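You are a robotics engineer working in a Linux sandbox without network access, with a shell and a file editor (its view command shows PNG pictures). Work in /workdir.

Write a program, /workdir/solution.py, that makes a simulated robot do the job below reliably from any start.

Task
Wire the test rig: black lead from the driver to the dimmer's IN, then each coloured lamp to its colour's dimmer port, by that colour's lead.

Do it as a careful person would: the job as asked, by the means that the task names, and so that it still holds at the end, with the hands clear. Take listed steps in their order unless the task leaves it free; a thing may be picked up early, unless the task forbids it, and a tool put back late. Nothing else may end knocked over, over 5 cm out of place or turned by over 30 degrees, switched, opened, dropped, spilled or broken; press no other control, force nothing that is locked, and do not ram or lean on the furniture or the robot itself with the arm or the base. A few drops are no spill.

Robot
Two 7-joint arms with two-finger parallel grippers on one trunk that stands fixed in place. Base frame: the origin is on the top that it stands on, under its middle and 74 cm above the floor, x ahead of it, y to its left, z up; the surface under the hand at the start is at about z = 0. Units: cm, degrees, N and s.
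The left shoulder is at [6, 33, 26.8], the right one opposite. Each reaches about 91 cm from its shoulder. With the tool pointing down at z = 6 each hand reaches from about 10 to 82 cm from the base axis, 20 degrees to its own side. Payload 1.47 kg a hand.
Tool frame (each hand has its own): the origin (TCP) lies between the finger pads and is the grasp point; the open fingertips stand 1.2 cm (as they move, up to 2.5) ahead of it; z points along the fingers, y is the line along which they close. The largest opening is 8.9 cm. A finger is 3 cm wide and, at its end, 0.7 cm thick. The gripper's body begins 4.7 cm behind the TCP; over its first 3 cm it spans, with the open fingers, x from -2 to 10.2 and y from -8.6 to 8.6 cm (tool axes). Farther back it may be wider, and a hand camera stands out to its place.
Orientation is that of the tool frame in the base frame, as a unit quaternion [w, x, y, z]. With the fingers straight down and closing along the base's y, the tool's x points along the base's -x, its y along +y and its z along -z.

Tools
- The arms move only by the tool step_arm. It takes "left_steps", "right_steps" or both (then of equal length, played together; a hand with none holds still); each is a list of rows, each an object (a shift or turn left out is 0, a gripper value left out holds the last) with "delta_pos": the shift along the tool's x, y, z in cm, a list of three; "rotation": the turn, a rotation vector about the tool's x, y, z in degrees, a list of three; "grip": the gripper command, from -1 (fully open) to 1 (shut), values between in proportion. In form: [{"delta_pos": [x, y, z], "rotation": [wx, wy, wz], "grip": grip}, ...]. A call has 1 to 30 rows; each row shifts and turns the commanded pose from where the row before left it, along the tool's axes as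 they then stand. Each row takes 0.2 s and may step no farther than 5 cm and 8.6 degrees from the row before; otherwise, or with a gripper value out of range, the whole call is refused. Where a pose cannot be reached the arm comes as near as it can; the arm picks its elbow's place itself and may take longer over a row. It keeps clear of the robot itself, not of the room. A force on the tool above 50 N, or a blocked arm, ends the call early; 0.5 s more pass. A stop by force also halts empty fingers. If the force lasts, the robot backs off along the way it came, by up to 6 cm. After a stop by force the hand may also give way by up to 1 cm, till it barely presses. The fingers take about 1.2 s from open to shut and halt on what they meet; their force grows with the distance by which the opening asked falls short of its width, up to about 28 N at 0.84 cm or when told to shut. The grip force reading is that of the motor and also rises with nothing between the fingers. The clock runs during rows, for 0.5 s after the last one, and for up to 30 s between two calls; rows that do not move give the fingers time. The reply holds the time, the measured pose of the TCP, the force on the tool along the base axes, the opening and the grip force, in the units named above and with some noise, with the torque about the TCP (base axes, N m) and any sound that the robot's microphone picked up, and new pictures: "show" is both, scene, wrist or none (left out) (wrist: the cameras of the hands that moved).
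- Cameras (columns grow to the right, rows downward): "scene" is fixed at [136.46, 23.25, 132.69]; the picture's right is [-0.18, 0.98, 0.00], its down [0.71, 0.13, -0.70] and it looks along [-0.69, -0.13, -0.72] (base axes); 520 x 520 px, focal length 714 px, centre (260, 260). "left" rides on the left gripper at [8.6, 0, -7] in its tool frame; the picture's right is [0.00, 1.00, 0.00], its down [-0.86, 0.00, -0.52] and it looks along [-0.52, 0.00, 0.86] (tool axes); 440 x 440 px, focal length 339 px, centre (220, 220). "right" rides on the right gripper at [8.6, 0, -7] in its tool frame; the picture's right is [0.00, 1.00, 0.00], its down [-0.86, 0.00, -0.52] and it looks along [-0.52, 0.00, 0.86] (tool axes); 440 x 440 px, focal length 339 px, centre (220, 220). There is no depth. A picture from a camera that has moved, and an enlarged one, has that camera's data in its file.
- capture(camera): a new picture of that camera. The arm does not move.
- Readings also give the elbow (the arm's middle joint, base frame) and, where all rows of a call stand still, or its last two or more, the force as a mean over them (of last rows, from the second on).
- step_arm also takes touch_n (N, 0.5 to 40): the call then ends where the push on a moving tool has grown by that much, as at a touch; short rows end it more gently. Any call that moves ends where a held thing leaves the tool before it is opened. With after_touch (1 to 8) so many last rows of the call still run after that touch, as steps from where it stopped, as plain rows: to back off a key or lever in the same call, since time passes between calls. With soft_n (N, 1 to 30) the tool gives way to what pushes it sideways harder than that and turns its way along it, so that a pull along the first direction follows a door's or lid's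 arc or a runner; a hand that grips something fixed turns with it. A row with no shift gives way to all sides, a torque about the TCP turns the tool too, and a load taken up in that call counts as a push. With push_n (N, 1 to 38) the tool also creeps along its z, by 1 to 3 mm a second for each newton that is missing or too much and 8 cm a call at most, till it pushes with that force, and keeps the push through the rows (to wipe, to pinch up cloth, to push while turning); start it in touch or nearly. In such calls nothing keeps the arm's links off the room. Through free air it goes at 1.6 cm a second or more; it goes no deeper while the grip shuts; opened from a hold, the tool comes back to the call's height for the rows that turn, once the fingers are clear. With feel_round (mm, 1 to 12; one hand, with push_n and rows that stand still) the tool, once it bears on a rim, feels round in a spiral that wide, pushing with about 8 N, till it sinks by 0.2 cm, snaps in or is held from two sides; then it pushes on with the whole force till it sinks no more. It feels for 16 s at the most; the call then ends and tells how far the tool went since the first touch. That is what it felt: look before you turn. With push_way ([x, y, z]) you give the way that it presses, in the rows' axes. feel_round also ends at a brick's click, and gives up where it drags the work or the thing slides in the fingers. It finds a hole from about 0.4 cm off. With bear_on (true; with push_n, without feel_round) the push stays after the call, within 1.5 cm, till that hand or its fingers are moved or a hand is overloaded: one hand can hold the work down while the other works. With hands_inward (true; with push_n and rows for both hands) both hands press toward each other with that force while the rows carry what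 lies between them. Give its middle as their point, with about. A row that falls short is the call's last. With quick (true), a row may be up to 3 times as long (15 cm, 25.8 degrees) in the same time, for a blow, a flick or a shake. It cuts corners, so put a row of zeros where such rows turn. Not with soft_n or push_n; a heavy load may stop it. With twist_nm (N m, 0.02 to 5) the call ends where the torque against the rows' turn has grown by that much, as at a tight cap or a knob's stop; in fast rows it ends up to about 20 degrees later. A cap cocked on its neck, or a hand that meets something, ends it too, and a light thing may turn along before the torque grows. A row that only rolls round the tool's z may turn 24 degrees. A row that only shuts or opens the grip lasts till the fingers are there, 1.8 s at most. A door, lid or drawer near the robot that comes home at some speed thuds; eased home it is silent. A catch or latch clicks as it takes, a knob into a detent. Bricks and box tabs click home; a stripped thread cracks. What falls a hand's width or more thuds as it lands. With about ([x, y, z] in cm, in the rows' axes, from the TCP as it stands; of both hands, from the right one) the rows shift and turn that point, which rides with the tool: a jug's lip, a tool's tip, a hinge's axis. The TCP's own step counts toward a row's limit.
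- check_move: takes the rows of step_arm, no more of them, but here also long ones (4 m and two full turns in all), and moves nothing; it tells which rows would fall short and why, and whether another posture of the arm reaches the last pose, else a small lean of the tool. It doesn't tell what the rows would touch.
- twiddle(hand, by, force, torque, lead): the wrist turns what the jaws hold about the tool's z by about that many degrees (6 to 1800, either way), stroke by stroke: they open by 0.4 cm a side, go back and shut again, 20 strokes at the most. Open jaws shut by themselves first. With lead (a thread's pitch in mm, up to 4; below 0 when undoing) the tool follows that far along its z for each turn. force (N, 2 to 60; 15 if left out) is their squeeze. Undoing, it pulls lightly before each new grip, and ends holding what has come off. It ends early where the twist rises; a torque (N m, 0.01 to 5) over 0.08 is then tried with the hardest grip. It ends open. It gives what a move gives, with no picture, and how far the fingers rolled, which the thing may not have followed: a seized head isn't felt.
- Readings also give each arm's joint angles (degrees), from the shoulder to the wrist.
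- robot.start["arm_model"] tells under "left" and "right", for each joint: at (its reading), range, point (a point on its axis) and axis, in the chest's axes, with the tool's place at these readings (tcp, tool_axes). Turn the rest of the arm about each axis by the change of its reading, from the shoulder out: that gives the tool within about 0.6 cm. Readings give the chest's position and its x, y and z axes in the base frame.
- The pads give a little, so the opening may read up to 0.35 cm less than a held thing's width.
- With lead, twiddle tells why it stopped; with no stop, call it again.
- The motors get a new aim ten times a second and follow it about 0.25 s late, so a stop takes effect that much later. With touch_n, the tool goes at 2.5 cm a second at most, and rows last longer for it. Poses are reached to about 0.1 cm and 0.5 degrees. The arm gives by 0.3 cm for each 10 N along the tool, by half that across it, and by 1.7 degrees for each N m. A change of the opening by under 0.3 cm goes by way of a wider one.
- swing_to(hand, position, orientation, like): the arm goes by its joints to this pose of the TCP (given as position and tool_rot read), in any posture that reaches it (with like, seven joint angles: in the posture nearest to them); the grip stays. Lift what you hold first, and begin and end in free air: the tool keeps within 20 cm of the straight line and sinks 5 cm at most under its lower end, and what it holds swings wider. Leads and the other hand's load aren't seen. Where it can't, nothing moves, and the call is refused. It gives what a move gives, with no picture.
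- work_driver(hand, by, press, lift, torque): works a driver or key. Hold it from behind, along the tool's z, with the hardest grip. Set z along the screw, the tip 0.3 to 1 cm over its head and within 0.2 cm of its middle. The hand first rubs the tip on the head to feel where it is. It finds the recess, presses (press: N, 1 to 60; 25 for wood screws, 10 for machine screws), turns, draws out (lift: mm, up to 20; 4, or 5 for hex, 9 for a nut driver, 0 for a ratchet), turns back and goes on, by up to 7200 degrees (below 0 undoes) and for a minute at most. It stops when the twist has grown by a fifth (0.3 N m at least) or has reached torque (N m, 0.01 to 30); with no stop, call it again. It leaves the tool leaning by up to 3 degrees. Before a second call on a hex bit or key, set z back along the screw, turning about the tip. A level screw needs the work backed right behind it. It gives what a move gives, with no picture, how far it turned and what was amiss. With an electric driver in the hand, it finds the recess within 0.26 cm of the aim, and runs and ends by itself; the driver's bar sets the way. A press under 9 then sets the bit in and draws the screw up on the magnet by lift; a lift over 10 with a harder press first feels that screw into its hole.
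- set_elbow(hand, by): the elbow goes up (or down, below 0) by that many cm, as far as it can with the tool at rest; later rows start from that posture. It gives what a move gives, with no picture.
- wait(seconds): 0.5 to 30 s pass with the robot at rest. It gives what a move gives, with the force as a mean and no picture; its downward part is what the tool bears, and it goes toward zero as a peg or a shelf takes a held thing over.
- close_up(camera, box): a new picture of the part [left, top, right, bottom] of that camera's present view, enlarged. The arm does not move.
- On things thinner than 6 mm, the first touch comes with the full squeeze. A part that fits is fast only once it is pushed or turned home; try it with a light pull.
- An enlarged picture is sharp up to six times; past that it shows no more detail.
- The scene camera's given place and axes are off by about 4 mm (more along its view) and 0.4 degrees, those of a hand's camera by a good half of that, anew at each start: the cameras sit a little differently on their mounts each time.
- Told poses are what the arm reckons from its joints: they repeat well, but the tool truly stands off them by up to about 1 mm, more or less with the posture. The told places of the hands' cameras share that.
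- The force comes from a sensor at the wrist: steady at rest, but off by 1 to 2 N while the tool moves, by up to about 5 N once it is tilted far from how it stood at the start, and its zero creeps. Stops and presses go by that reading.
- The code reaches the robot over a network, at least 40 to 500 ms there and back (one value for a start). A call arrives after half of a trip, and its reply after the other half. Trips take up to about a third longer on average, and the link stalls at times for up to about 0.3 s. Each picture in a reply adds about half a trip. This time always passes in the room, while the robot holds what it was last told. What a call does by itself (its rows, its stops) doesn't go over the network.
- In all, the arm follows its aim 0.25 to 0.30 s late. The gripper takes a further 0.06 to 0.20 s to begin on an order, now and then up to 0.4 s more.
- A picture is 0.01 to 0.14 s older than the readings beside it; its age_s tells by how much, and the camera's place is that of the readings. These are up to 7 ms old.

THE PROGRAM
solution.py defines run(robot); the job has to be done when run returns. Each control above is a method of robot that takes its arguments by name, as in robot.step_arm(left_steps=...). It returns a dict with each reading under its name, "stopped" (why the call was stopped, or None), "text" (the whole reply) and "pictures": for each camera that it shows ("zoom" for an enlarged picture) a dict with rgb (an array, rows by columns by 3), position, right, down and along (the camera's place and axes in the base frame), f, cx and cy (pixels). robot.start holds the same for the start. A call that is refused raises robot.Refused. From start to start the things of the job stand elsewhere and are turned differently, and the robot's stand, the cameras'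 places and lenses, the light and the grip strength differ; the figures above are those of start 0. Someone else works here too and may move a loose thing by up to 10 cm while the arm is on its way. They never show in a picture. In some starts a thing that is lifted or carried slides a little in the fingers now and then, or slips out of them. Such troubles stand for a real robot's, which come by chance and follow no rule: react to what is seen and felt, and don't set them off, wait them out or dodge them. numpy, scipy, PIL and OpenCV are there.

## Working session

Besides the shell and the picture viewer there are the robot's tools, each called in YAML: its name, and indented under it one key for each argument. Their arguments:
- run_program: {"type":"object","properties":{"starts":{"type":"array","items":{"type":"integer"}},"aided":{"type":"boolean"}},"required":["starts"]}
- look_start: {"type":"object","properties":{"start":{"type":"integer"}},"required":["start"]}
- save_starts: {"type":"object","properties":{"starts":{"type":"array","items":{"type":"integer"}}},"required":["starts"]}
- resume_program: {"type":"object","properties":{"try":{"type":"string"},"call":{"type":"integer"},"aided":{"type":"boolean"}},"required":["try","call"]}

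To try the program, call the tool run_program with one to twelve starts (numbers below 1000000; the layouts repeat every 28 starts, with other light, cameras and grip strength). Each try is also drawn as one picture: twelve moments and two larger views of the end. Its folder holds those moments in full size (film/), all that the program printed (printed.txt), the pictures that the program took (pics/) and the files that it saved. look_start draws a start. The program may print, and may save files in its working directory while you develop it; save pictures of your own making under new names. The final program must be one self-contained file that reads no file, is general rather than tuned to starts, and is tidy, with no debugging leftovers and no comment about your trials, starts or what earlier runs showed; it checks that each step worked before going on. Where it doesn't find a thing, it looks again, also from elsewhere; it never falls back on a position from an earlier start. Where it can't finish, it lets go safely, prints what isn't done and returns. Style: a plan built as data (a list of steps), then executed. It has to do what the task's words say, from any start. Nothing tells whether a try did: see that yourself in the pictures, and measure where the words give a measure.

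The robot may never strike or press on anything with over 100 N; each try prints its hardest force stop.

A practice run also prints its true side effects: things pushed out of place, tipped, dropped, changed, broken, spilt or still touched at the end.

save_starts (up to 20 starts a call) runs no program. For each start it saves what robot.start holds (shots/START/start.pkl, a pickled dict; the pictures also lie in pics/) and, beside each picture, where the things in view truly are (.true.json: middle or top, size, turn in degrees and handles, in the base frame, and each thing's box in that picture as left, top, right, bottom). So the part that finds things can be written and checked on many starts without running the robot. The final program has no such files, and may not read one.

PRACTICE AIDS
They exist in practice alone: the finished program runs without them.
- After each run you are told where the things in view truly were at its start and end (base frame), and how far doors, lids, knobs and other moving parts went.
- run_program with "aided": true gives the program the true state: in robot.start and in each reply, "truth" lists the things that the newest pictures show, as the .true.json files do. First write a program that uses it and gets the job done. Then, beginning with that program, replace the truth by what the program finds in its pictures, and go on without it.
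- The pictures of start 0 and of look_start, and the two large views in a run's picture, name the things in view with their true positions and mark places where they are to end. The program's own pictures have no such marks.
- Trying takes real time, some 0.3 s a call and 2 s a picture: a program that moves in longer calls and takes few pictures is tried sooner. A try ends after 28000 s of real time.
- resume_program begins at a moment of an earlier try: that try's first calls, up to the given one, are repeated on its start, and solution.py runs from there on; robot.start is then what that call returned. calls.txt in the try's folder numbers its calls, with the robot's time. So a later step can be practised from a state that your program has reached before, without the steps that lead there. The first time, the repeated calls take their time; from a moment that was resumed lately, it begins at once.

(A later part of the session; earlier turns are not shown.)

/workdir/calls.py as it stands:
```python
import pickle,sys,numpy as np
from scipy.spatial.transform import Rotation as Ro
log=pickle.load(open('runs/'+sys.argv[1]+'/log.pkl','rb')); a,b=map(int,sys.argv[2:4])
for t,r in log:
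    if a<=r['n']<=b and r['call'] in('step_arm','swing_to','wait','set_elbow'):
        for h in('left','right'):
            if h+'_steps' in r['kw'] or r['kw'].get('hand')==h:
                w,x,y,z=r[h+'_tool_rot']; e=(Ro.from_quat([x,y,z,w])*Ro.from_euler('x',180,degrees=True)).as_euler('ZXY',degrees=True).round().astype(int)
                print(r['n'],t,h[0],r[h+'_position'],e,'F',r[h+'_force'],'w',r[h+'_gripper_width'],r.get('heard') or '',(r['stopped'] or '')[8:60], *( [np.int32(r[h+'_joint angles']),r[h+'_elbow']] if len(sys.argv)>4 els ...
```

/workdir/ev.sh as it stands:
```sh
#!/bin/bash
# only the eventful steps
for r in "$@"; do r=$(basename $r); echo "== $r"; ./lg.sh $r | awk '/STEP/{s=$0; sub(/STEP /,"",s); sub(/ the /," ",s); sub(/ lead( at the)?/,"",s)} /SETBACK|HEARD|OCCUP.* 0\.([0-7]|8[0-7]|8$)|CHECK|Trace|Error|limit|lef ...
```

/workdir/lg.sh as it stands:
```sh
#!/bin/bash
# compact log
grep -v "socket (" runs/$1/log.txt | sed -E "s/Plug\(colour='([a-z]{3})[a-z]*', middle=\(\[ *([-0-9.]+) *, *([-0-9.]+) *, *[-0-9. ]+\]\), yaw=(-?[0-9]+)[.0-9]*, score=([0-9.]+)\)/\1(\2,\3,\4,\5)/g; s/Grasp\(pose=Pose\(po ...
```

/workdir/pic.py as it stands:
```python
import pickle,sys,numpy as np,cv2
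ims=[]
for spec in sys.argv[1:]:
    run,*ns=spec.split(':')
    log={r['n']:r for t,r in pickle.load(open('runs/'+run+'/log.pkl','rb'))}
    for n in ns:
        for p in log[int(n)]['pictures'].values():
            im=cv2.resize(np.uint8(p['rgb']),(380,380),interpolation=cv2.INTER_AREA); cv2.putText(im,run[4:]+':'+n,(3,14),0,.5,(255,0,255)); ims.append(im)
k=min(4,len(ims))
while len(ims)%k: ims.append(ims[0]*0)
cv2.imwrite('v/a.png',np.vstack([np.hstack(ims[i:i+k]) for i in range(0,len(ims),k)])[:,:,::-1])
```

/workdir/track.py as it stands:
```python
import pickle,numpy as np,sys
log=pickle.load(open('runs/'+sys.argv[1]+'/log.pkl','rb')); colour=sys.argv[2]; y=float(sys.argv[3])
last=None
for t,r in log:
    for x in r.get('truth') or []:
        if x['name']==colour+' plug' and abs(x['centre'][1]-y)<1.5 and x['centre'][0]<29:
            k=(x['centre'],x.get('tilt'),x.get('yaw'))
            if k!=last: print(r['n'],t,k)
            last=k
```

run_program:
  starts: [1010,1024,20020,20024,20035,20039,20040,20041]
  aided: true

```text
start 1010: the program ran to its end; ended at 385 s after 245 calls; force stops 0; side effects: none; picture: runs/019_start1010/film.png
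truly, at the start (base frame, cm): blue lead middle [35.7, 17.4, 0.2]; blue plug middle [32.5, -1.8, 0.7], turned -97.0 degrees; blue plug middle [38.9, 36.6, 0.7], turned 100.0 degrees; black lead middle [41.0, -3.2, 0.2]; black plug middle [40.4, -22.6, 0.7], turned -82.0 degrees; black plug middle [41.9, 16.2, 0.7], turned 110.0 degrees; yellow lead middle [34.9, 10.9, 0.3]; yellow plug middle [42.4, -13.7, 0.7], turned -71.0 degrees; yellow plug middle [29.5, 36.0, 0.7], turned 58.0 degrees; red lead middle [29.5, -1.9, 0.2]; red plug middle [28.0, -27.9, 0.7], turned -117.0 degrees; red plug middle [30.9, 24.0, 0.7], turned 104.0 degrees
truly, at the end (base frame, cm): blue lead middle [35.6, 18.3, 2.2]; blue plug middle [25.6, 12.2, 4.3], turned -148.0 degrees; blue plug middle [25.6, 24.5, 4.3], turned -152.0 degrees; black lead middle [35.5, -7.1, 2.0]; black plug middle [25.6, -14.9, 4.2], turned 48.0 degrees; black plug middle [25.6, -2.2, 4.3], turned 173.0 degrees; yellow lead middle [35.8, 19.8, 1.7]; yellow plug middle [25.6, 2.6, 4.3], turned -169.0 degrees; yellow plug middle [25.6, 37.5, 4.2], turned 173.0 degrees; red lead middle [35.1, -11.1, 1.5]; red plug middle [25.6, -27.5, 4.3], turned 171.0 degrees; red plug middle [25.6, 7.4, 4.3], turned -157.0 degrees
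The rig is wired.

start 1024: the program ran to its end; ended at 448 s after 274 calls; force stops 0; side effects: none; picture: runs/019_start1024/film.png
truly, at the start (base frame, cm): blue lead middle [41.7, 11.6, 0.2]; blue plug middle [43.5, -7.8, 0.7], turned -68.0 degrees; blue plug middle [39.8, 30.9, 0.7], turned 108.0 degrees; black lead middle [32.2, -14.1, 0.2]; black plug middle [29.5, -33.1, 0.7], turned -80.0 degrees; black plug middle [37.2, 4.5, 0.7], turned 78.0 degrees; yellow lead middle [34.3, 8.0, 0.3]; yellow plug middle [35.0, -17.9, 0.7], turned -143.0 degrees; yellow plug middle [33.9, 33.9, 0.7], turned 122.0 degrees; red lead middle [28.3, 14.4, 0.2]; red plug middle [28.7, -11.6, 0.7], turned -95.0 degrees; red plug middle [27.8, 40.4, 0.7], turned 89.0 degrees
truly, at the end (base frame, cm): blue lead middle [35.6, 18.1, 2.2]; blue plug middle [25.6, 12.2, 4.3], turned -179.0 degrees; blue plug middle [25.6, 24.5, 4.3], turned 163.0 degrees; black lead middle [34.9, -7.4, 1.8]; black plug middle [25.6, -14.9, 4.2], turned -69.0 degrees; black plug middle [25.6, -2.1, 4.2], turned 92.0 degrees; yellow lead middle [31.4, 18.5, 1.7]; yellow plug middle [25.6, 2.6, 4.3], turned -167.0 degrees; yellow plug middle [25.6, 37.5, 4.2], turned 146.0 degrees; red lead middle [35.4, -10.1, 1.8]; red plug middle [25.6, -27.5, 4.3], turned 172.0 degrees; red plug middle [25.6, 7.4, 4.3], turned -175.0 degrees
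The rig is wired.

start 20020: the program ran to its end; ended at 440 s after 275 calls; force stops 0; side effects: none; picture: runs/019_start20020/film.png
truly, at the start (base frame, cm): blue lead middle [45.6, 11.1, 0.2]; blue plug middle [43.8, -8.3, 0.7], turned -78.0 degrees; blue plug middle [47.4, 30.5, 0.7], turned 97.0 degrees; black lead middle [39.5, -4.5, 0.2]; black plug middle [41.8, -23.8, 0.7], turned -66.0 degrees; black plug middle [37.2, 14.8, 0.7], turned 113.0 degrees; yellow lead middle [34.3, 0.5, 0.2]; yellow plug middle [32.0, -25.4, 0.7], turned -179.0 degrees; yellow plug middle [36.5, 26.4, 0.7], turned 111.0 degrees; red lead middle [32.2, 7.9, 0.3]; red plug middle [33.6, -18.1, 0.7], turned -85.0 degrees; red plug middle [30.7, 33.8, 0.7], turned 152.0 degrees
truly, at the end (base frame, cm): blue lead middle [35.6, 23.2, 2.2]; blue plug middle [25.6, 17.2, 4.3], turned -167.0 degrees; blue plug middle [25.6, 29.5, 4.3], turned -170.0 degrees; black lead middle [35.4, -3.6, 2.1]; black plug middle [25.6, -10.0, 4.2], turned 179.0 degrees; black plug middle [25.6, 2.8, 4.2], turned -134.0 degrees; yellow lead middle [35.8, 24.8, 1.5]; yellow plug middle [25.6, 7.6, 4.1], turned -11.0 degrees; yellow plug middle [25.6, 42.5, 4.2], turned 101.0 degrees; red lead middle [36.0, -5.0, 2.2]; red plug middle [25.6, -22.5, 4.3], turned -175.0 degrees; red plug middle [25.6, 12.4, 4.3], turned 169.0 degrees; round joiner middle [37.8, -39.0, 1.1], turned 90.0 degrees
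The rig is wired.

start 20024: the program ran to its end; ended at 367 s after 218 calls; force stops 1, the hardest at 50 N; side effects: none; picture: runs/019_start20024/film.png
truly, at the start (base frame, cm): blue lead middle [43.1, 17.6, 0.2]; blue plug middle [42.8, -1.9, 0.7], turned -74.0 degrees; blue plug middle [43.5, 37.1, 0.7], turned 102.0 degrees; black lead middle [41.1, 11.0, 0.2]; black plug middle [40.9, -8.5, 0.7], turned -72.0 degrees; black plug middle [41.1, 30.5, 0.7], turned 107.0 degrees; yellow lead middle [27.2, 14.1, 0.2]; yellow plug middle [27.2, -11.9, 0.7], turned -89.0 degrees; yellow plug middle [27.0, 40.0, 0.7], turned 111.0 degrees; red lead middle [31.3, 2.6, 0.2]; red plug middle [31.5, -23.3, 0.7], turned -96.0 degrees; red plug middle [31.0, 28.6, 0.7], turned 88.0 degrees
truly, at the end (base frame, cm): blue lead middle [35.6, 18.1, 2.2]; blue plug middle [25.6, 12.2, 4.3], turned -169.0 degrees; blue plug middle [25.6, 24.5, 4.3], turned 163.0 degrees; black lead middle [33.9, -4.7, 3.1]; black plug middle [25.6, -15.0, 4.3], turned 149.0 degrees; black plug middle [25.6, -2.1, 4.3], turned -176.0 degrees; yellow lead middle [35.2, 18.8, 1.7]; yellow plug middle [25.6, 2.6, 4.3], turned 169.0 degrees; yellow plug middle [25.6, 37.5, 4.2], turned 137.0 degrees; red lead middle [35.6, -10.4, 1.6]; red plug middle [25.6, -27.5, 4.3], turned 163.0 degrees; red plug middle [25.6, 7.4, 4.3], turned 177.0 degrees
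The rig is wired.

start 20035: the program ran to its end; ended at 774 s after 519 calls; force stops 0; side effects: none; picture: runs/019_start20035/film.png
truly, at the start (base frame, cm): blue lead middle [43.7, 17.7, 0.2]; blue plug middle [44.8, -1.8, 0.7], turned -70.0 degrees; blue plug middle [42.6, 37.1, 0.7], turned 106.0 degrees; black lead middle [41.3, -2.3, 0.2]; black plug middle [42.6, -21.8, 0.7], turned -68.0 degrees; black plug middle [40.0, 17.1, 0.7], turned 111.0 degrees; yellow lead middle [31.2, -5.9, 0.3]; yellow plug middle [40.7, -29.9, 0.7], turned -80.0 degrees; yellow plug middle [25.8, 19.5, 0.7], turned 107.0 degrees; red lead middle [29.0, 5.8, 0.4]; red plug middle [32.3, -19.6, 0.7], turned -121.0 degrees; red plug middle [28.1, 31.4, 0.7], turned 121.0 degrees
truly, at the end (base frame, cm): blue lead middle [35.6, 18.1, 2.2]; blue plug middle [25.6, 12.2, 4.3], turned -177.0 degrees; blue plug middle [25.6, 24.5, 4.3], turned 169.0 degrees; black lead middle [35.5, -8.8, 2.1]; black plug middle [25.6, -15.0, 4.3], turned 154.0 degrees; black plug middle [25.6, -2.2, 4.2], turned 176.0 degrees; yellow lead middle [37.1, -3.5, 1.6]; yellow plug middle [25.6, 2.6, 4.2], turned 143.0 degrees; yellow plug middle [31.9, 6.9, 0.7], turned 67.0 degrees; red lead middle [36.0, -10.0, 2.2]; red plug middle [25.6, -27.5, 4.2], turned 161.0 degrees; red plug middle [25.6, 7.4, 4.3], turned 144.0 degrees; round joiner middle [37.8, -44.0, 1.1], turned 90.0 degrees
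Not done: plug in the yellow lead at the lamp (the plug is not where it was seen).

start 20039: the program ran to its end; ended at 592 s after 362 calls; force stops 0; side effects: none; picture: runs/019_start20039/film.png
truly, at the start (base frame, cm): blue lead middle [43.3, 11.7, 0.2]; blue plug middle [46.8, -7.1, 0.7], turned -62.0 degrees; blue plug middle [38.2, 30.4, 0.7], turned 122.0 degrees; black lead middle [44.3, -1.4, 0.4]; black plug middle [45.2, -20.9, 0.7], turned -112.0 degrees; black plug middle [43.1, 17.9, 0.7], turned 102.0 degrees; yellow lead middle [32.4, 15.1, 0.2]; yellow plug middle [35.0, -10.7, 0.7], turned -86.0 degrees; yellow plug middle [29.7, 41.0, 0.7], turned 129.0 degrees; red lead middle [29.2, 3.8, 0.3]; red plug middle [27.0, -22.1, 0.7], turned -178.0 degrees; red plug middle [30.3, 29.8, 0.9], turned -175.0 degrees
truly, at the end (base frame, cm): blue lead middle [35.7, 18.1, 2.2]; blue plug middle [25.6, 12.2, 4.3], turned 154.0 degrees; blue plug middle [25.6, 24.5, 4.2], turned 149.0 degrees; black lead middle [34.3, -6.2, 2.6]; black plug middle [25.6, -15.0, 4.2], turned 135.0 degrees; black plug middle [25.5, -2.2, 4.2], turned 102.0 degrees; yellow lead middle [33.4, 17.3, 1.5]; yellow plug middle [25.5, 2.6, 4.2], turned 45.0 degrees; yellow plug middle [25.5, 37.5, 4.2], turned 71.0 degrees; red lead middle [35.6, -10.6, 1.4]; red plug middle [25.6, -27.5, 4.2], turned -152.0 degrees; red plug middle [25.6, 7.4, 4.3], turned 170.0 degrees
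The rig is wired.

start 20040: the program ran to its end; ended at 386 s after 247 calls; force stops 0; side effects: none; picture: runs/019_start20040/film.png
truly, at the start (base frame, cm): blue lead middle [41.2, 14.3, 0.2]; blue plug middle [44.2, -4.9, 0.7], turned -64.0 degrees; blue plug middle [38.1, 33.5, 0.7], turned 111.0 degrees; black lead middle [38.9, -8.2, 0.2]; black plug middle [37.5, -27.6, 0.7], turned -76.0 degrees; black plug middle [40.2, 11.2, 0.7], turned 103.0 degrees; yellow lead middle [27.1, 11.7, 0.2]; yellow plug middle [27.1, -14.1, 0.7], turned -80.0 degrees; yellow plug middle [29.9, 37.2, 0.7], turned 104.0 degrees; red lead middle [28.0, 2.5, 0.3]; red plug middle [29.2, -23.4, 0.7], turned -124.0 degrees; red plug middle [27.4, 28.3, 0.7], turned 90.0 degrees
truly, at the end (base frame, cm): blue lead middle [35.6, 18.1, 2.2]; blue plug middle [25.6, 12.2, 4.3], turned -172.0 degrees; blue plug middle [25.6, 24.5, 4.3], turned -159.0 degrees; black lead middle [33.8, -4.7, 3.1]; black plug middle [25.6, -15.0, 4.3], turned 166.0 degrees; black plug middle [25.6, -2.1, 4.3], turned -173.0 degrees; yellow lead middle [35.2, 18.9, 1.7]; yellow plug middle [25.6, 2.6, 4.3], turned 121.0 degrees; yellow plug middle [25.6, 37.5, 4.3], turned 161.0 degrees; red lead middle [35.6, -10.4, 1.6]; red plug middle [25.6, -27.5, 4.3], turned -147.0 degrees; red plug middle [25.6, 7.4, 4.3], turned -178.0 degrees
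The rig is wired.

start 20041: the program ran to its end; ended at 378 s after 223 calls; force stops 0; side effects: none; picture: runs/019_start20041/film.png
truly, at the start (base frame, cm): blue lead middle [45.3, 15.6, 0.2]; blue plug middle [47.3, -3.7, 0.7], turned -67.0 degrees; blue plug middle [43.3, 35.0, 0.7], turned 108.0 degrees; black lead middle [35.4, 1.7, 0.4]; black plug middle [40.1, -17.1, 0.7], turned -37.0 degrees; black plug middle [28.3, 19.7, 0.8], turned 117.0 degrees; yellow lead middle [32.8, 1.9, 0.2]; yellow plug middle [35.3, -23.2, 0.7], turned -74.0 degrees; yellow plug middle [34.5, 27.6, 0.7], turned 99.0 degrees; red lead middle [29.7, 3.4, 0.2]; red plug middle [30.6, -22.5, 0.7], turned -94.0 degrees; red plug middle [28.9, 29.4, 0.7], turned 82.0 degrees
truly, at the end (base frame, cm): blue lead middle [35.6, 18.1, 2.2]; blue plug middle [25.6, 12.2, 4.3], turned -149.0 degrees; blue plug middle [25.6, 24.5, 4.3], turned -145.0 degrees; black lead middle [33.8, -4.5, 3.1]; black plug middle [25.6, -15.0, 4.3], turned 144.0 degrees; black plug middle [25.6, -2.1, 4.3], turned -116.0 degrees; yellow lead middle [35.4, 19.0, 1.8]; yellow plug middle [25.6, 2.6, 4.3], turned 173.0 degrees; yellow plug middle [25.6, 37.5, 4.2], turned -171.0 degrees; red lead middle [35.6, -10.4, 1.6]; red plug middle [25.6, -27.5, 4.3], turned 104.0 degrees; red plug middle [25.6, 7.4, 4.3], turned -176.0 degrees
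The rig is wired.
```

```bash
cd /workdir; ./ev.sh runs/019_start20035 runs/019_start20039 runs/019_start1024| cut -c1-120; ./lg.sh 019_start20024 | grep -B3 -A4 -m1 "limit\|50" | cut -c1-130 | tail -3; grep -n "STOP" runs/019_start20024/log.txt | cut -c1-140; python3 story.py 019_start20035 0 260
```

```text
== 019_start20035
[20 p11 t27] lay out red: FREED
[33 p14 t48] lay out yellow:   STOP (left hand): the held thing left the tool
[33 p14 t48] lay out yellow: the lead could not be taken on its own
[111 p44 t162] plug in yellow lamp: the lead could not be taken on its own
[135 p55 t194] plug in yellow lamp: neither the plug nor its lead can be got at
[151 p65 t214] plug in yellow lamp: the plug is not where it was seen
[165 p74 t236] plug in yellow lamp: the plug is not where it was seen
[181 p83 t257] plug in yellow lamp: the plug is not where it was seen
[197 p92 t279] plug in yellow lamp: the plug is not where it was seen
[213 p101 t300] plug in yellow lamp: the plug is not where it was seen
[229 p110 t321] plug in yellow lamp: the plug is not where it was seen
[245 p119 t343] plug in yellow lamp: the plug is not where it was seen
[261 p128 t365] plug in yellow lamp: the plug is not where it was seen
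[277 p137 t385] plug in yellow lamp: the left hand did not arrive (out of reach)
[298 p146 t414] plug in yellow lamp: the plug is not where it was seen
[365 p173 t520] plug in red dimmer: FREED
[380 p177 t544] plug in red dimmer: FREED
[393 p180 t567] plug in red dimmer: FREED
[406 p183 t588] plug in red dimmer: the plug does not sit well in the fingers
[421 p187 t610] plug in red dimmer: the lead could not be moved to its place
[484 p203 t716] plug in blue dimmer: FREED
== 019_start20039
[23 p13 t33] lay out red: FREED
[38 p16 t58] lay out red: FREED
[51 p19 t78] lay out yellow: FREED
[176 p54 t283] plug in red dimmer: FREED
[200 p64 t321] plug in red dimmer: the lead snagged
[224 p74 t358] plug in red dimmer: FREED
== 019_start1024
[20 p11 t26] lay out red: FREED
[35 p14 t49] lay out red: FREED
[48 p17 t69] lay out black: FREED
[124 p38 t189] plug in yellow dimmer: FREED
[139 p42 t220] plug in yellow dimmer: FREED
[195 p57 t320] plug in red dimmer: FREED
[26 p12 t40] width 0.31 27.4
[26 p12 t40] shift [8. 0. 0.] (([ 35.2 , -11.95, 0.7 ]), -88.5)
[30 p12 t49] SETBACK a plug first had to be drawn into the open
17:[25 p12 t39] STOP stopped in row 5 (right hand): the force on the tool passed its limit at 50 N (the readings are from after the
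```

View /workdir/v/a.png

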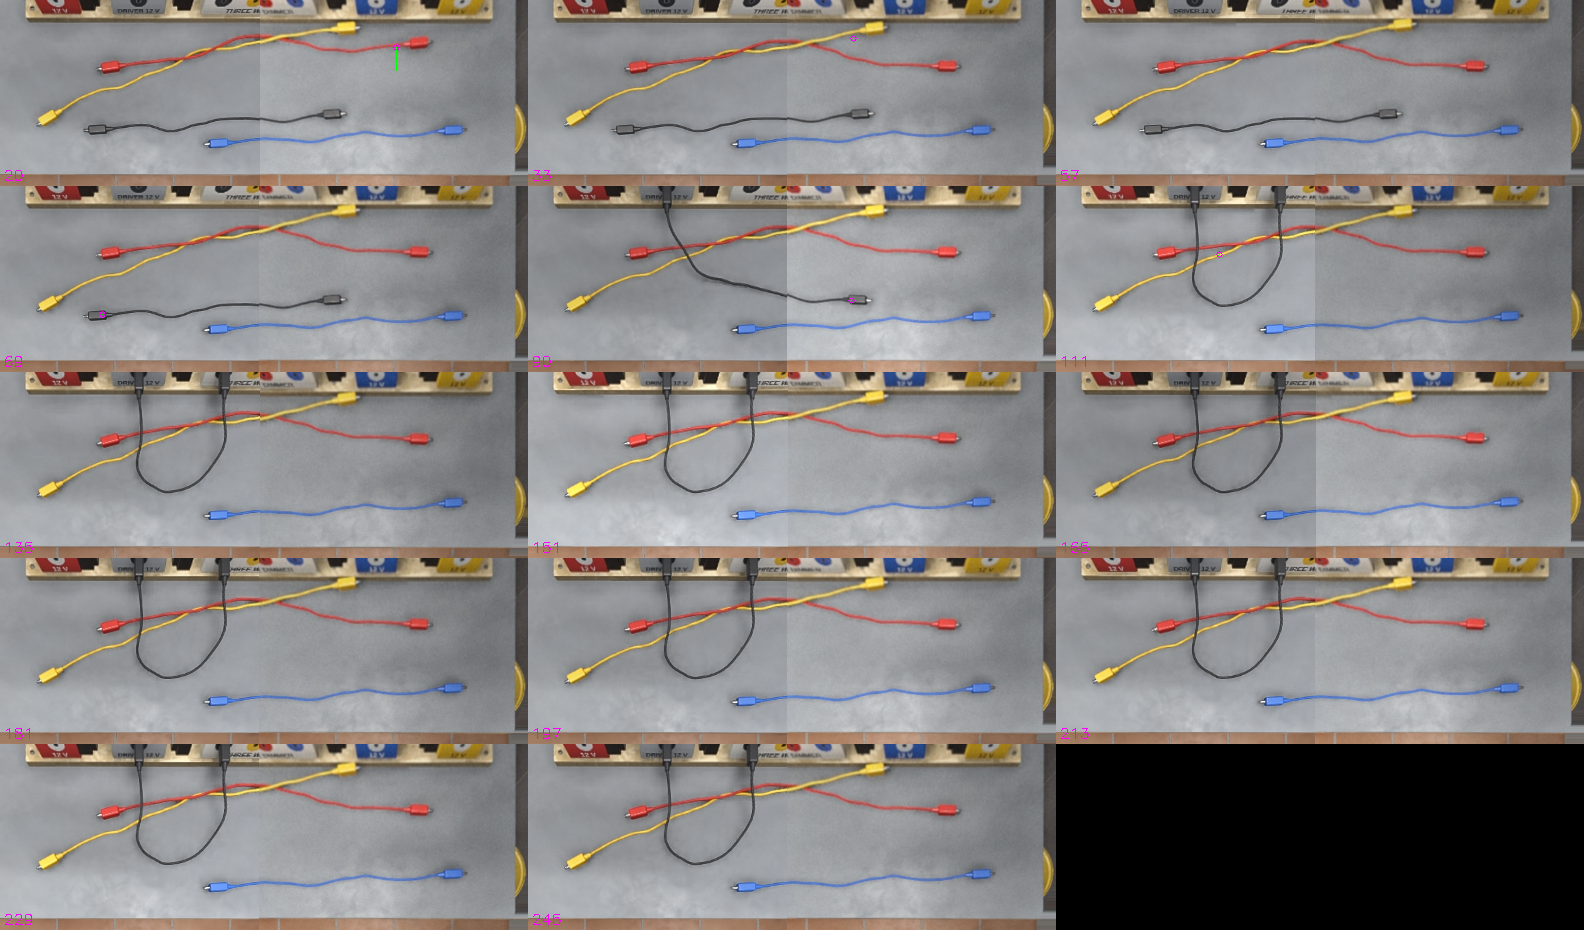

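```bash
cd /workdir && ./lg.sh 019_start20035 | awk '/^\[(3[3-9]|[456][0-9]|111|1[2-6][0-9]) /' | grep -v "STEP" | cut -c1-135 | head -32; ./lg.sh 019_start20024 | awk '/^\[2[2-5] /' | cut -c1-135; python3 calls.py 019_start20024 24 26;  python3 calls.py 019_start20035 37 46; python3 track.py 019_start20035 yellow 19.5 | head -6
```

```text
[33 p14 t48] survey [red(32.11,-19.53,-81,0.87), red(32.04,31.66,89,0.86)]
[42 p20 t57] survey [yel(40.51,-29.79,-59,0.88), yel(25.88,19.56,98,0.56), yel(43.21,48.97,3,0.53)]
[44 p21 t61] close [yel(25.84,19.49,97,0.77)]
[47 p22 t65] grasp left [27.4 , 16.27, 2.99]), y-82.49, t0.0, r-26), o1.9, width=0.8, c6.17)
[49 p22 t71] down -0.06 [ 0. -0.3 0.2]
[52 p22 t75] STOP (left hand): the held thing left the tool
[52 p22 t75] width 0.0 17.5
[52 p22 t75] SETBACK the lead could not be taken on its own
[66 p30 t90] survey [yel(40.49,-29.72,-60,0.88)]
[69 p32 t93] survey [bla(42.44,-21.69,-85,0.84), bla(39.98,17.28,93,0.78)]
[69 p32 t93] survey [bla(42.44,-21.69,-85,0.84), bla(39.98,17.28,93,0.78)]
[111 p44 t162] OCCUPANCY plug in the black lead at the driver 0.91
[120 p50 t172] survey [yel(40.45,-29.68,-60,0.88), yel(25.55,22.12,99,0.51)]
[122 p51 t176] close [yel(25.33,19.45,93,0.49)]
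[124 p52 t177] close [yel(25.34,19.51,94,0.53)]
[127 p53 t180] grasp left [ 32.51, -10.85, 2.52]), y-70.00, t0.0, r0.0), o1.3, width=0.4, c18.68)
[129 p53 t186] down 0.23 [-1.2 1.7 4.8]
[130 p53 t188] width 0.0 20.1
[130 p53 t188] SETBACK the lead could not be taken on its own
[144 p61 t203] survey [yel(40.41,-29.62,-61,0.87), yel(25.58,19.57,99,0.48)]
[146 p62 t207] close [yel(25.38,19.5,97,0.58)]
[148 p63 t211] SETBACK neither the plug nor its lead can be got at
[160 p71 t223] survey [yel(40.37,-29.57,-61,0.86), yel(43.28,48.95,3,0.54)]
[162 p72 t230] close []
[162 p72 t230] SETBACK the plug is not where it was seen
[22 p12 t34] close [yel(27.2,-11.95,-88,0.86)]
[23 p12 t34] grasp right [26.98, -7.45, 2.52]), y90.11, t0.0, r0.0), o2.00, width=0.4, c1.33)
[25 p12 t39] STOP (right hand): the force on the tool passed its limit at 50 N (the readings are from after the
[25 p12 t39] down 0.20 [0.3 0.3 0. ]
24 take r [26.91, -7.44, 4.55] [90  0  0] F [0.1, 0.1, 0.1] w 2.01  
25 take r [26.98, -7.49, 2.73] [90  0  0] F [0.3, 0.3, 0.0] w 1.95  in row 5 (right hand): the force on the tool passed 
26 take r [26.99, -7.48, 2.74] [90  0  0] F [0.3, 0.1, -0.3] w 0.31  
37 loose_plugs l [37.36, 11.74, 25.98] [0 0 0] F [0.1, 0.0, 0.0] w 2.93  
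37 loose_plugs r [37.32, -29.37, 26.06] [0 0 0] F [0.0, -0.1, 0.1] w 2.89  
40 loose_plugs l [49.13, 25.36, 23.99] [0 0 0] F [0.1, -0.2, 0.0] w 2.93  
40 loose_plugs r [49.31, -15.55, 23.98] [0 0 0] F [0.1, 0.1, 0.0] w 2.89  
43 approach l [28.27, 21.14, 13.04] [-82   0   0] F [0.0, -0.5, 0.3] w 2.93  
43 approach r [43.31, -25.16, 32.08] [0 0 0] F [0.7, 0.4, -0.2] w 2.89  
45 free_plug l [33.28, 9.64, 27.01] [0 0 0] F [-0.2, -0.1, -0.3] w 2.93  
1 find_rig ([25.8, 19.5, 0.7], 90, 107.0)
27 draw ([25.8, 19.5, 0.7], 90, 106.0)
29 let_go ([25.8, 19.5, 0.7], 90, 107.0)
52 take ([25.3, 19.6, 0.7], 90, -84.0)
53 let_go ([25.2, 19.5, 0.7], 90, -94.0)
54 let_go ([25.3, 19.6, 0.7], 90, 98.0)
```

```bash
cd /workdir && for d in runs/01[1-9]_*; do [ -f $d/log.txt ] && ./lg.sh $(basename $d) | awk -v d=$(basename $d) '/ grasp /{g=$0} / width [0-9]/{ if (g ~ /r-?(14|20|26)\)/) print d, g, "->", $5}' | cut -c1-140; done; ./lg.sh 019_start20035 | grep "survey \[yel" | sed -n 5,13p | cut -c1-130; ./lg.sh 014_start43 | sed -n 12,24p | cut -c1-130; python3 pic.py 019_start20035:44:124:162
```

```text
014_start32 [23 p12 t30] grasp left [28.07, 36.7 , 2.88]), y-90.00, t0.0, r-26), o1.4, width=0.8, c5.05) -> 0.0
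014_start34 [203 p56 t377] grasp left [32.57, 16.96, 2.79]), y-134.99, t0.0, r-14), o1.4, width=0.8, c27.45) -> 0.79
014_start43 [23 p12 t33] grasp left [29.2 , 28.32, 2.79]), y-84.00, t0.0, r-14), o1.4, width=0.8, c2.95) -> 0.81
014_start43 [36 p15 t55] grasp left [27.63, 16.4 , 2.85]), y-78.0, t0.0, r-20), o1.4, width=0.8, c4.0) -> 0.76
014_start47 [23 p12 t30] grasp right [ 27.93, -18.81, 2.85]), y84.75, t0.0, r20), o1.4, width=0.8, c4.0) -> 0.75
014_start48 [25 p13 t42] grasp left [27.83, 24.89, 2.88]), y-100.49, t0.0, r-26), o1.4, width=0.8, c11.89) -> 0.79
014_start50 [36 p15 t57] grasp right [ 27.89, -28.84, 2.88]), y87.75, t0.0, r26), o1.4, width=0.8, c5.05) -> 0.77
014_start50 [51 p18 t82] grasp left [28.24, 3.72, 2.85]), y-96.00, t0.0, r-20), o1.4, width=0.8, c4.0) -> 0.77
015_start59 [23 p12 t29] grasp right [ 29.94, -25.94, 2.79]), y88.5, t0.0, r14), o1.4, width=0.8, c2.95) -> 0.78
016_start59 [23 p12 t29] grasp right [ 29.93, -25.96, 2.79]), y87.75, t0.0, r14), o1.4, width=0.8, c2.95) -> 0.81
017_start100 [23 p12 t34] grasp left [28.68, 36.96, 2.85]), y-89.99, t0.0, r-20), o1.4, width=0.8, c4.0) -> 0.78
017_start100 [51 p18 t81] grasp right [ 29.69, -29.7 , 2.79]), y93.00, t0.0, r14), o1.4, width=0.8, c2.95) -> 0.78
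017_start105 [23 p12 t32] grasp left [29.62, 26.05, 2.79]), y-87.00, t0.0, r-14), o1.4, width=0.8, c2.95) -> 0.77
017_start106 [36 p15 t62] grasp right [ 27.8 , -28.78, 2.88]), y88.50, t0.0, r26), o1.4, width=0.8, c5.05) -> 0.76
017_start106 [51 p18 t90] grasp left [28.4 , 3.62, 2.85]), y-94.50, t0.0, r-20), o1.4, width=0.8, c4.0) -> 0.76
017_start96 [23 p12 t37] grasp right [ 29.63, -14.13, 2.79]), y86.24, t0.0, r14), o1.4, width=0.8, c2.95) -> 0.76
018_start1003 [23 p12 t35] grasp right [ 29.28, -22.73, 2.79]), y90.0, t0.0, r14), o1.4, width=0.8, c2.95) -> 0.77
018_start1004 [36 p15 t59] grasp right [ 29.37, -12.16, 2.79]), y82.5, t0.0, r14), o1.4, width=0.8, c2.95) -> 0.76
018_start1007 [23 p12 t31] grasp right [ 27.97, -18.51, 2.85]), y88.5, t0.0, r20), o1.4, width=0.8, c4.0) -> 0.85
018_start1007 [38 p15 t55] grasp left [29.4 , 24.28, 2.79]), y-91.5, t0.0, r-14), o1.4, width=0.8, c2.95) -> 0.75
018_start1024 [23 p12 t31] grasp left [28.57, 37.01, 2.85]), y-90.00, t0.0, r-20), o1.4, width=0.8, c4.0) -> 0.77
018_start1024 [51 p18 t74] grasp right [ 29.69, -29.7 , 2.79]), y92.24, t0.0, r14), o1.4, width=0.8, c2.95) -> 0.8
019_start1024 [23 p12 t30] grasp left [28.56, 37.03, 2.85]), y-90.00, t0.0, r-20), o1.4, width=0.8, c4.0) -> 0.8
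019_start20024 [36 p15 t57] grasp left [28.18, 35.87, 2.88]), y-90.00, t0.0, r-26), o1.4, width=0.8, c5.05) -> 0.78
019_start20035 [23 p12 t32] grasp left [28.91, 28.13, 2.79]), y-85.49, t0.0, r-14), o1.4, width=0.8, c2.95) -> 0.76
019_start20035 [47 p22 t65] grasp left [27.4 , 16.27, 2.99]), y-82.49, t0.0, r-26), o1.9, width=0.8, c6.17) -> 0.0
019_start20039 [26 p14 t38] grasp right [ 27.9 , -18.81, 2.85]), y84.75, t0.0, r20), o1.4, width=0.8, c4.0) -> 0.8
019_start20040 [25 p13 t36] grasp left [27.78, 24.77, 2.88]), y-101.25, t0.0, r-26), o1.4, width=0.8, c6.91) -> 0.8
019_start20041 [23 p12 t34] grasp left [29.6 , 26.08, 2.79]), y-86.25, t0.0, r-14), o1.4, width=0.8, c2.95) -> 0.79
[160 p71 t223] survey [yel(40.37,-29.57,-61,0.86), yel(43.28,48.95,3,0.54)]
[174 p80 t246] survey [yel(40.45,-29.65,-61,0.88), yel(43.19,49.02,9,0.23)]
[190 p89 t267] survey [yel(40.45,-29.67,-62,0.58)]
[206 p98 t288] survey [yel(40.43,-29.64,-61,0.58)]
[222 p107 t309] survey [yel(40.42,-29.68,-61,0.58)]
[238 p116 t331] survey [yel(40.46,-29.69,-61,0.58)]
[254 p125 t352] survey [yel(40.42,-29.65,-61,0.58), yel(43.19,48.98,3,0.24)]
[270 p134 t374] survey [yel(40.42,-29.68,-61,0.58)]
[286 p143 t395] survey [yel(40.48,-29.75,-60,0.57)]
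[33 p14 t50] survey [red(33.12,31.9,88,0.88), red(32.16,-19.59,-80,0.86)]
[33 p14 t50] STEP lay out the yellow lead
[33 p14 t50] survey [yel(40.56,-29.85,-59,0.87), yel(26.31,19.74,101,0.70)]
[35 p15 t55] close [yel(26.15,19.56,102,0.81)]
[36 p15 t55] grasp left [27.63, 16.4 , 2.85]), y-78.0, t0.0, r-20), o1.4, width=0.8, c4.0)
[38 p15 t59] down 0.05 [-0.3 0.4 -0.7]
[41 p15 t63] width 0.76 28.1
[41 p15 t63] shift [10.63 2.85 0. ] (([36.78, 22.41, 0.7 ]), 102.0)
[45 p15 t74] SETBACK a plug first had to be drawn into the open
[48 p17 t77] STEP lay out the yellow lead
[48 p17 t77] survey [yel(37.03,22.9,98,0.89), yel(39.78,-28.5,-72,0.87)]
[48 p17 t77] STEP lay out the black lead
[48 p17 t77] survey [bla(40.63,17.59,90,0.82), bla(42.51,-21.7,-85,0.79)]
```

View /workdir/v/a.png

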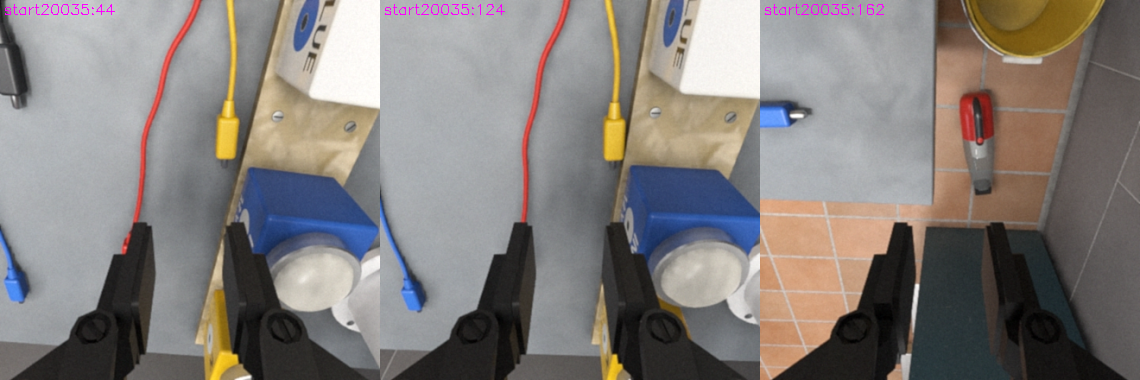

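```bash
cd /workdir && python3 calls.py 019_start20035 175 178 j; python3 calls.py 019_start20035 287 292;  ./lg.sh 019_start20035 | awk '/^\[(40[6-9]|4[123][0-9]) /' | grep -v "STEP\|survey\|other" | cut -c1-135; python3 calls.py 019_start20035 427 432 j; python3 pic.py 019_start20035:178:414
```

```text
175 approach l [42.33, -22.57, 14.58] [84  0  0] F [-0.1, -0.5, -0.6] w 2.89   [ 46  45  16  66 -12  70 147] [21.6, 14.29, 43.89]
175 approach r [43.28, -33.34, 32.12] [0 0 0] F [-0.4, 0.6, 0.4] w 2.93   [ 11 -20 -10 122  -3  78   3] [0.7, -35.01, 56.0]
177 survey l [42.2, -18.88, 15.76] [78  0  0] F [-0.4, -0.2, -0.8] w 2.89   [ 42  36  18  79 -11  66 139] [20.9, 17.41, 47.3]
177 survey r [43.29, -31.49, 32.11] [0 0 0] F [0.3, 1.4, 0.3] w 2.93   [ 12 -20  -8 122  -3  78   5] [0.79, -34.9, 56.1]
178 survey l [43.31, 25.57, 31.99] [0 0 0] F [0.2, -0.6, -0.4] w 2.89   [  1 -19   8 121   2  78   9] [1.2, 32.4, 56.2]
287 approach l [42.5, -22.83, 14.61] [171   0   0] F [-0.3, -0.4, -0.5] w 2.89  
287 approach r [43.36, -33.26, 31.89] [0 0 0] F [-0.1, 0.6, 1.0] w 2.93  
288 approach l [42.5, -22.82, 14.61] [171   0   0] F [-0.2, -0.4, -0.6] w 2.89  
288 approach r [43.36, -33.24, 31.92] [0 0 0] F [0.1, 0.8, 0.8] w 2.93  
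290 take l [42.44, -22.83, 14.5] [174   0   0] F [-0.1, -0.7, -0.5] w 2.89  
291 take l [42.44, -22.84, 14.5] [174   0   0] F [-0.2, -0.7, -0.6] w 2.89  
292 take l [42.44, -22.84, 14.5] [174   0   0] F [-0.2, -0.6, -0.5] w 2.89  
[408 p184 t591] close [red(40.2,2.74,126,0.72)]
[409 p184 t591] grasp left [40.68, 2.07, 3.08]), y-53.99, t5.0, r0), o2.9, width=1.4, c3.00)
[411 p184 t595] down 0.03 [-0.3 -0.6 -0.7]
[412 p184 t597] width 1.44 25.5
[414 p185 t600] hold [-0.4 2.65 5.28] 0.38 0.93
[414 p185 t600] SETBACK the plug does not sit well in the fingers
[416 p185 t604] STOP (left hand): touch
[421 p187 t610] OCCUPANCY plug in the black lead at the driver 0.91
[423 p188 t614] close [red(40.7,2.69,126,0.81)]
[426 p189 t617] grasp left [47.81, -6.94, 2.52]), y-55.50, t0.0, r0.0), o1.9, width=0.4, c4.75)
[428 p189 t623] down -0.06 [0.6 0.1 1.7]
[429 p189 t624] width 0.29 24.6
[429 p189 t624] shift [ -0. -18. 0.] (([ 45.01, -13.7 , 0.7 ]), 95.67)
[433 p189 t635] SETBACK the lead could not be moved to its place
427 take l [47.8, -7.01, 4.7] [-56   0   0] F [-0.3, -0.7, -0.4] w 1.88   [ 29  35  16 101 -13  45  -3] [23.61, 21.5, 47.9]
428 take l [47.81, -6.96, 2.46] [-55   0   0] F [0.6, 0.1, 1.7] w 1.88   [ 29  37  15 101 -14  43  -2] [24.32, 21.01, 47.01]
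429 take l [47.81, -6.96, 2.41] [-56   0   0] F [0.2, 0.0, 0.8] w 0.29   [ 29  37  15 101 -14  43  -2] [24.29, 20.9, 47.0]
430 draw l [47.69, -19.68, 4.16] [-56   0   0] F [-0.3, -0.3, -1.1] w 0.29   [ 41  53  15  69 -14  58   3] [24.92, 14.2, 40.09]
431 draw l [47.71, -22.33, 4.08] [-56   0   0] F [-0.3, -0.5, -1.1] w 0.29   [ 44  59  15  58 -14  63   3] [24.81, 12.4, 37.3]
432 draw l [47.71, -22.32, 4.1] [-56   0   0] F [-0.3, -0.6, -0.9] w 0.29   [ 44  59  15  58 -14  63   3] [24.81, 12.4, 37.3]
```

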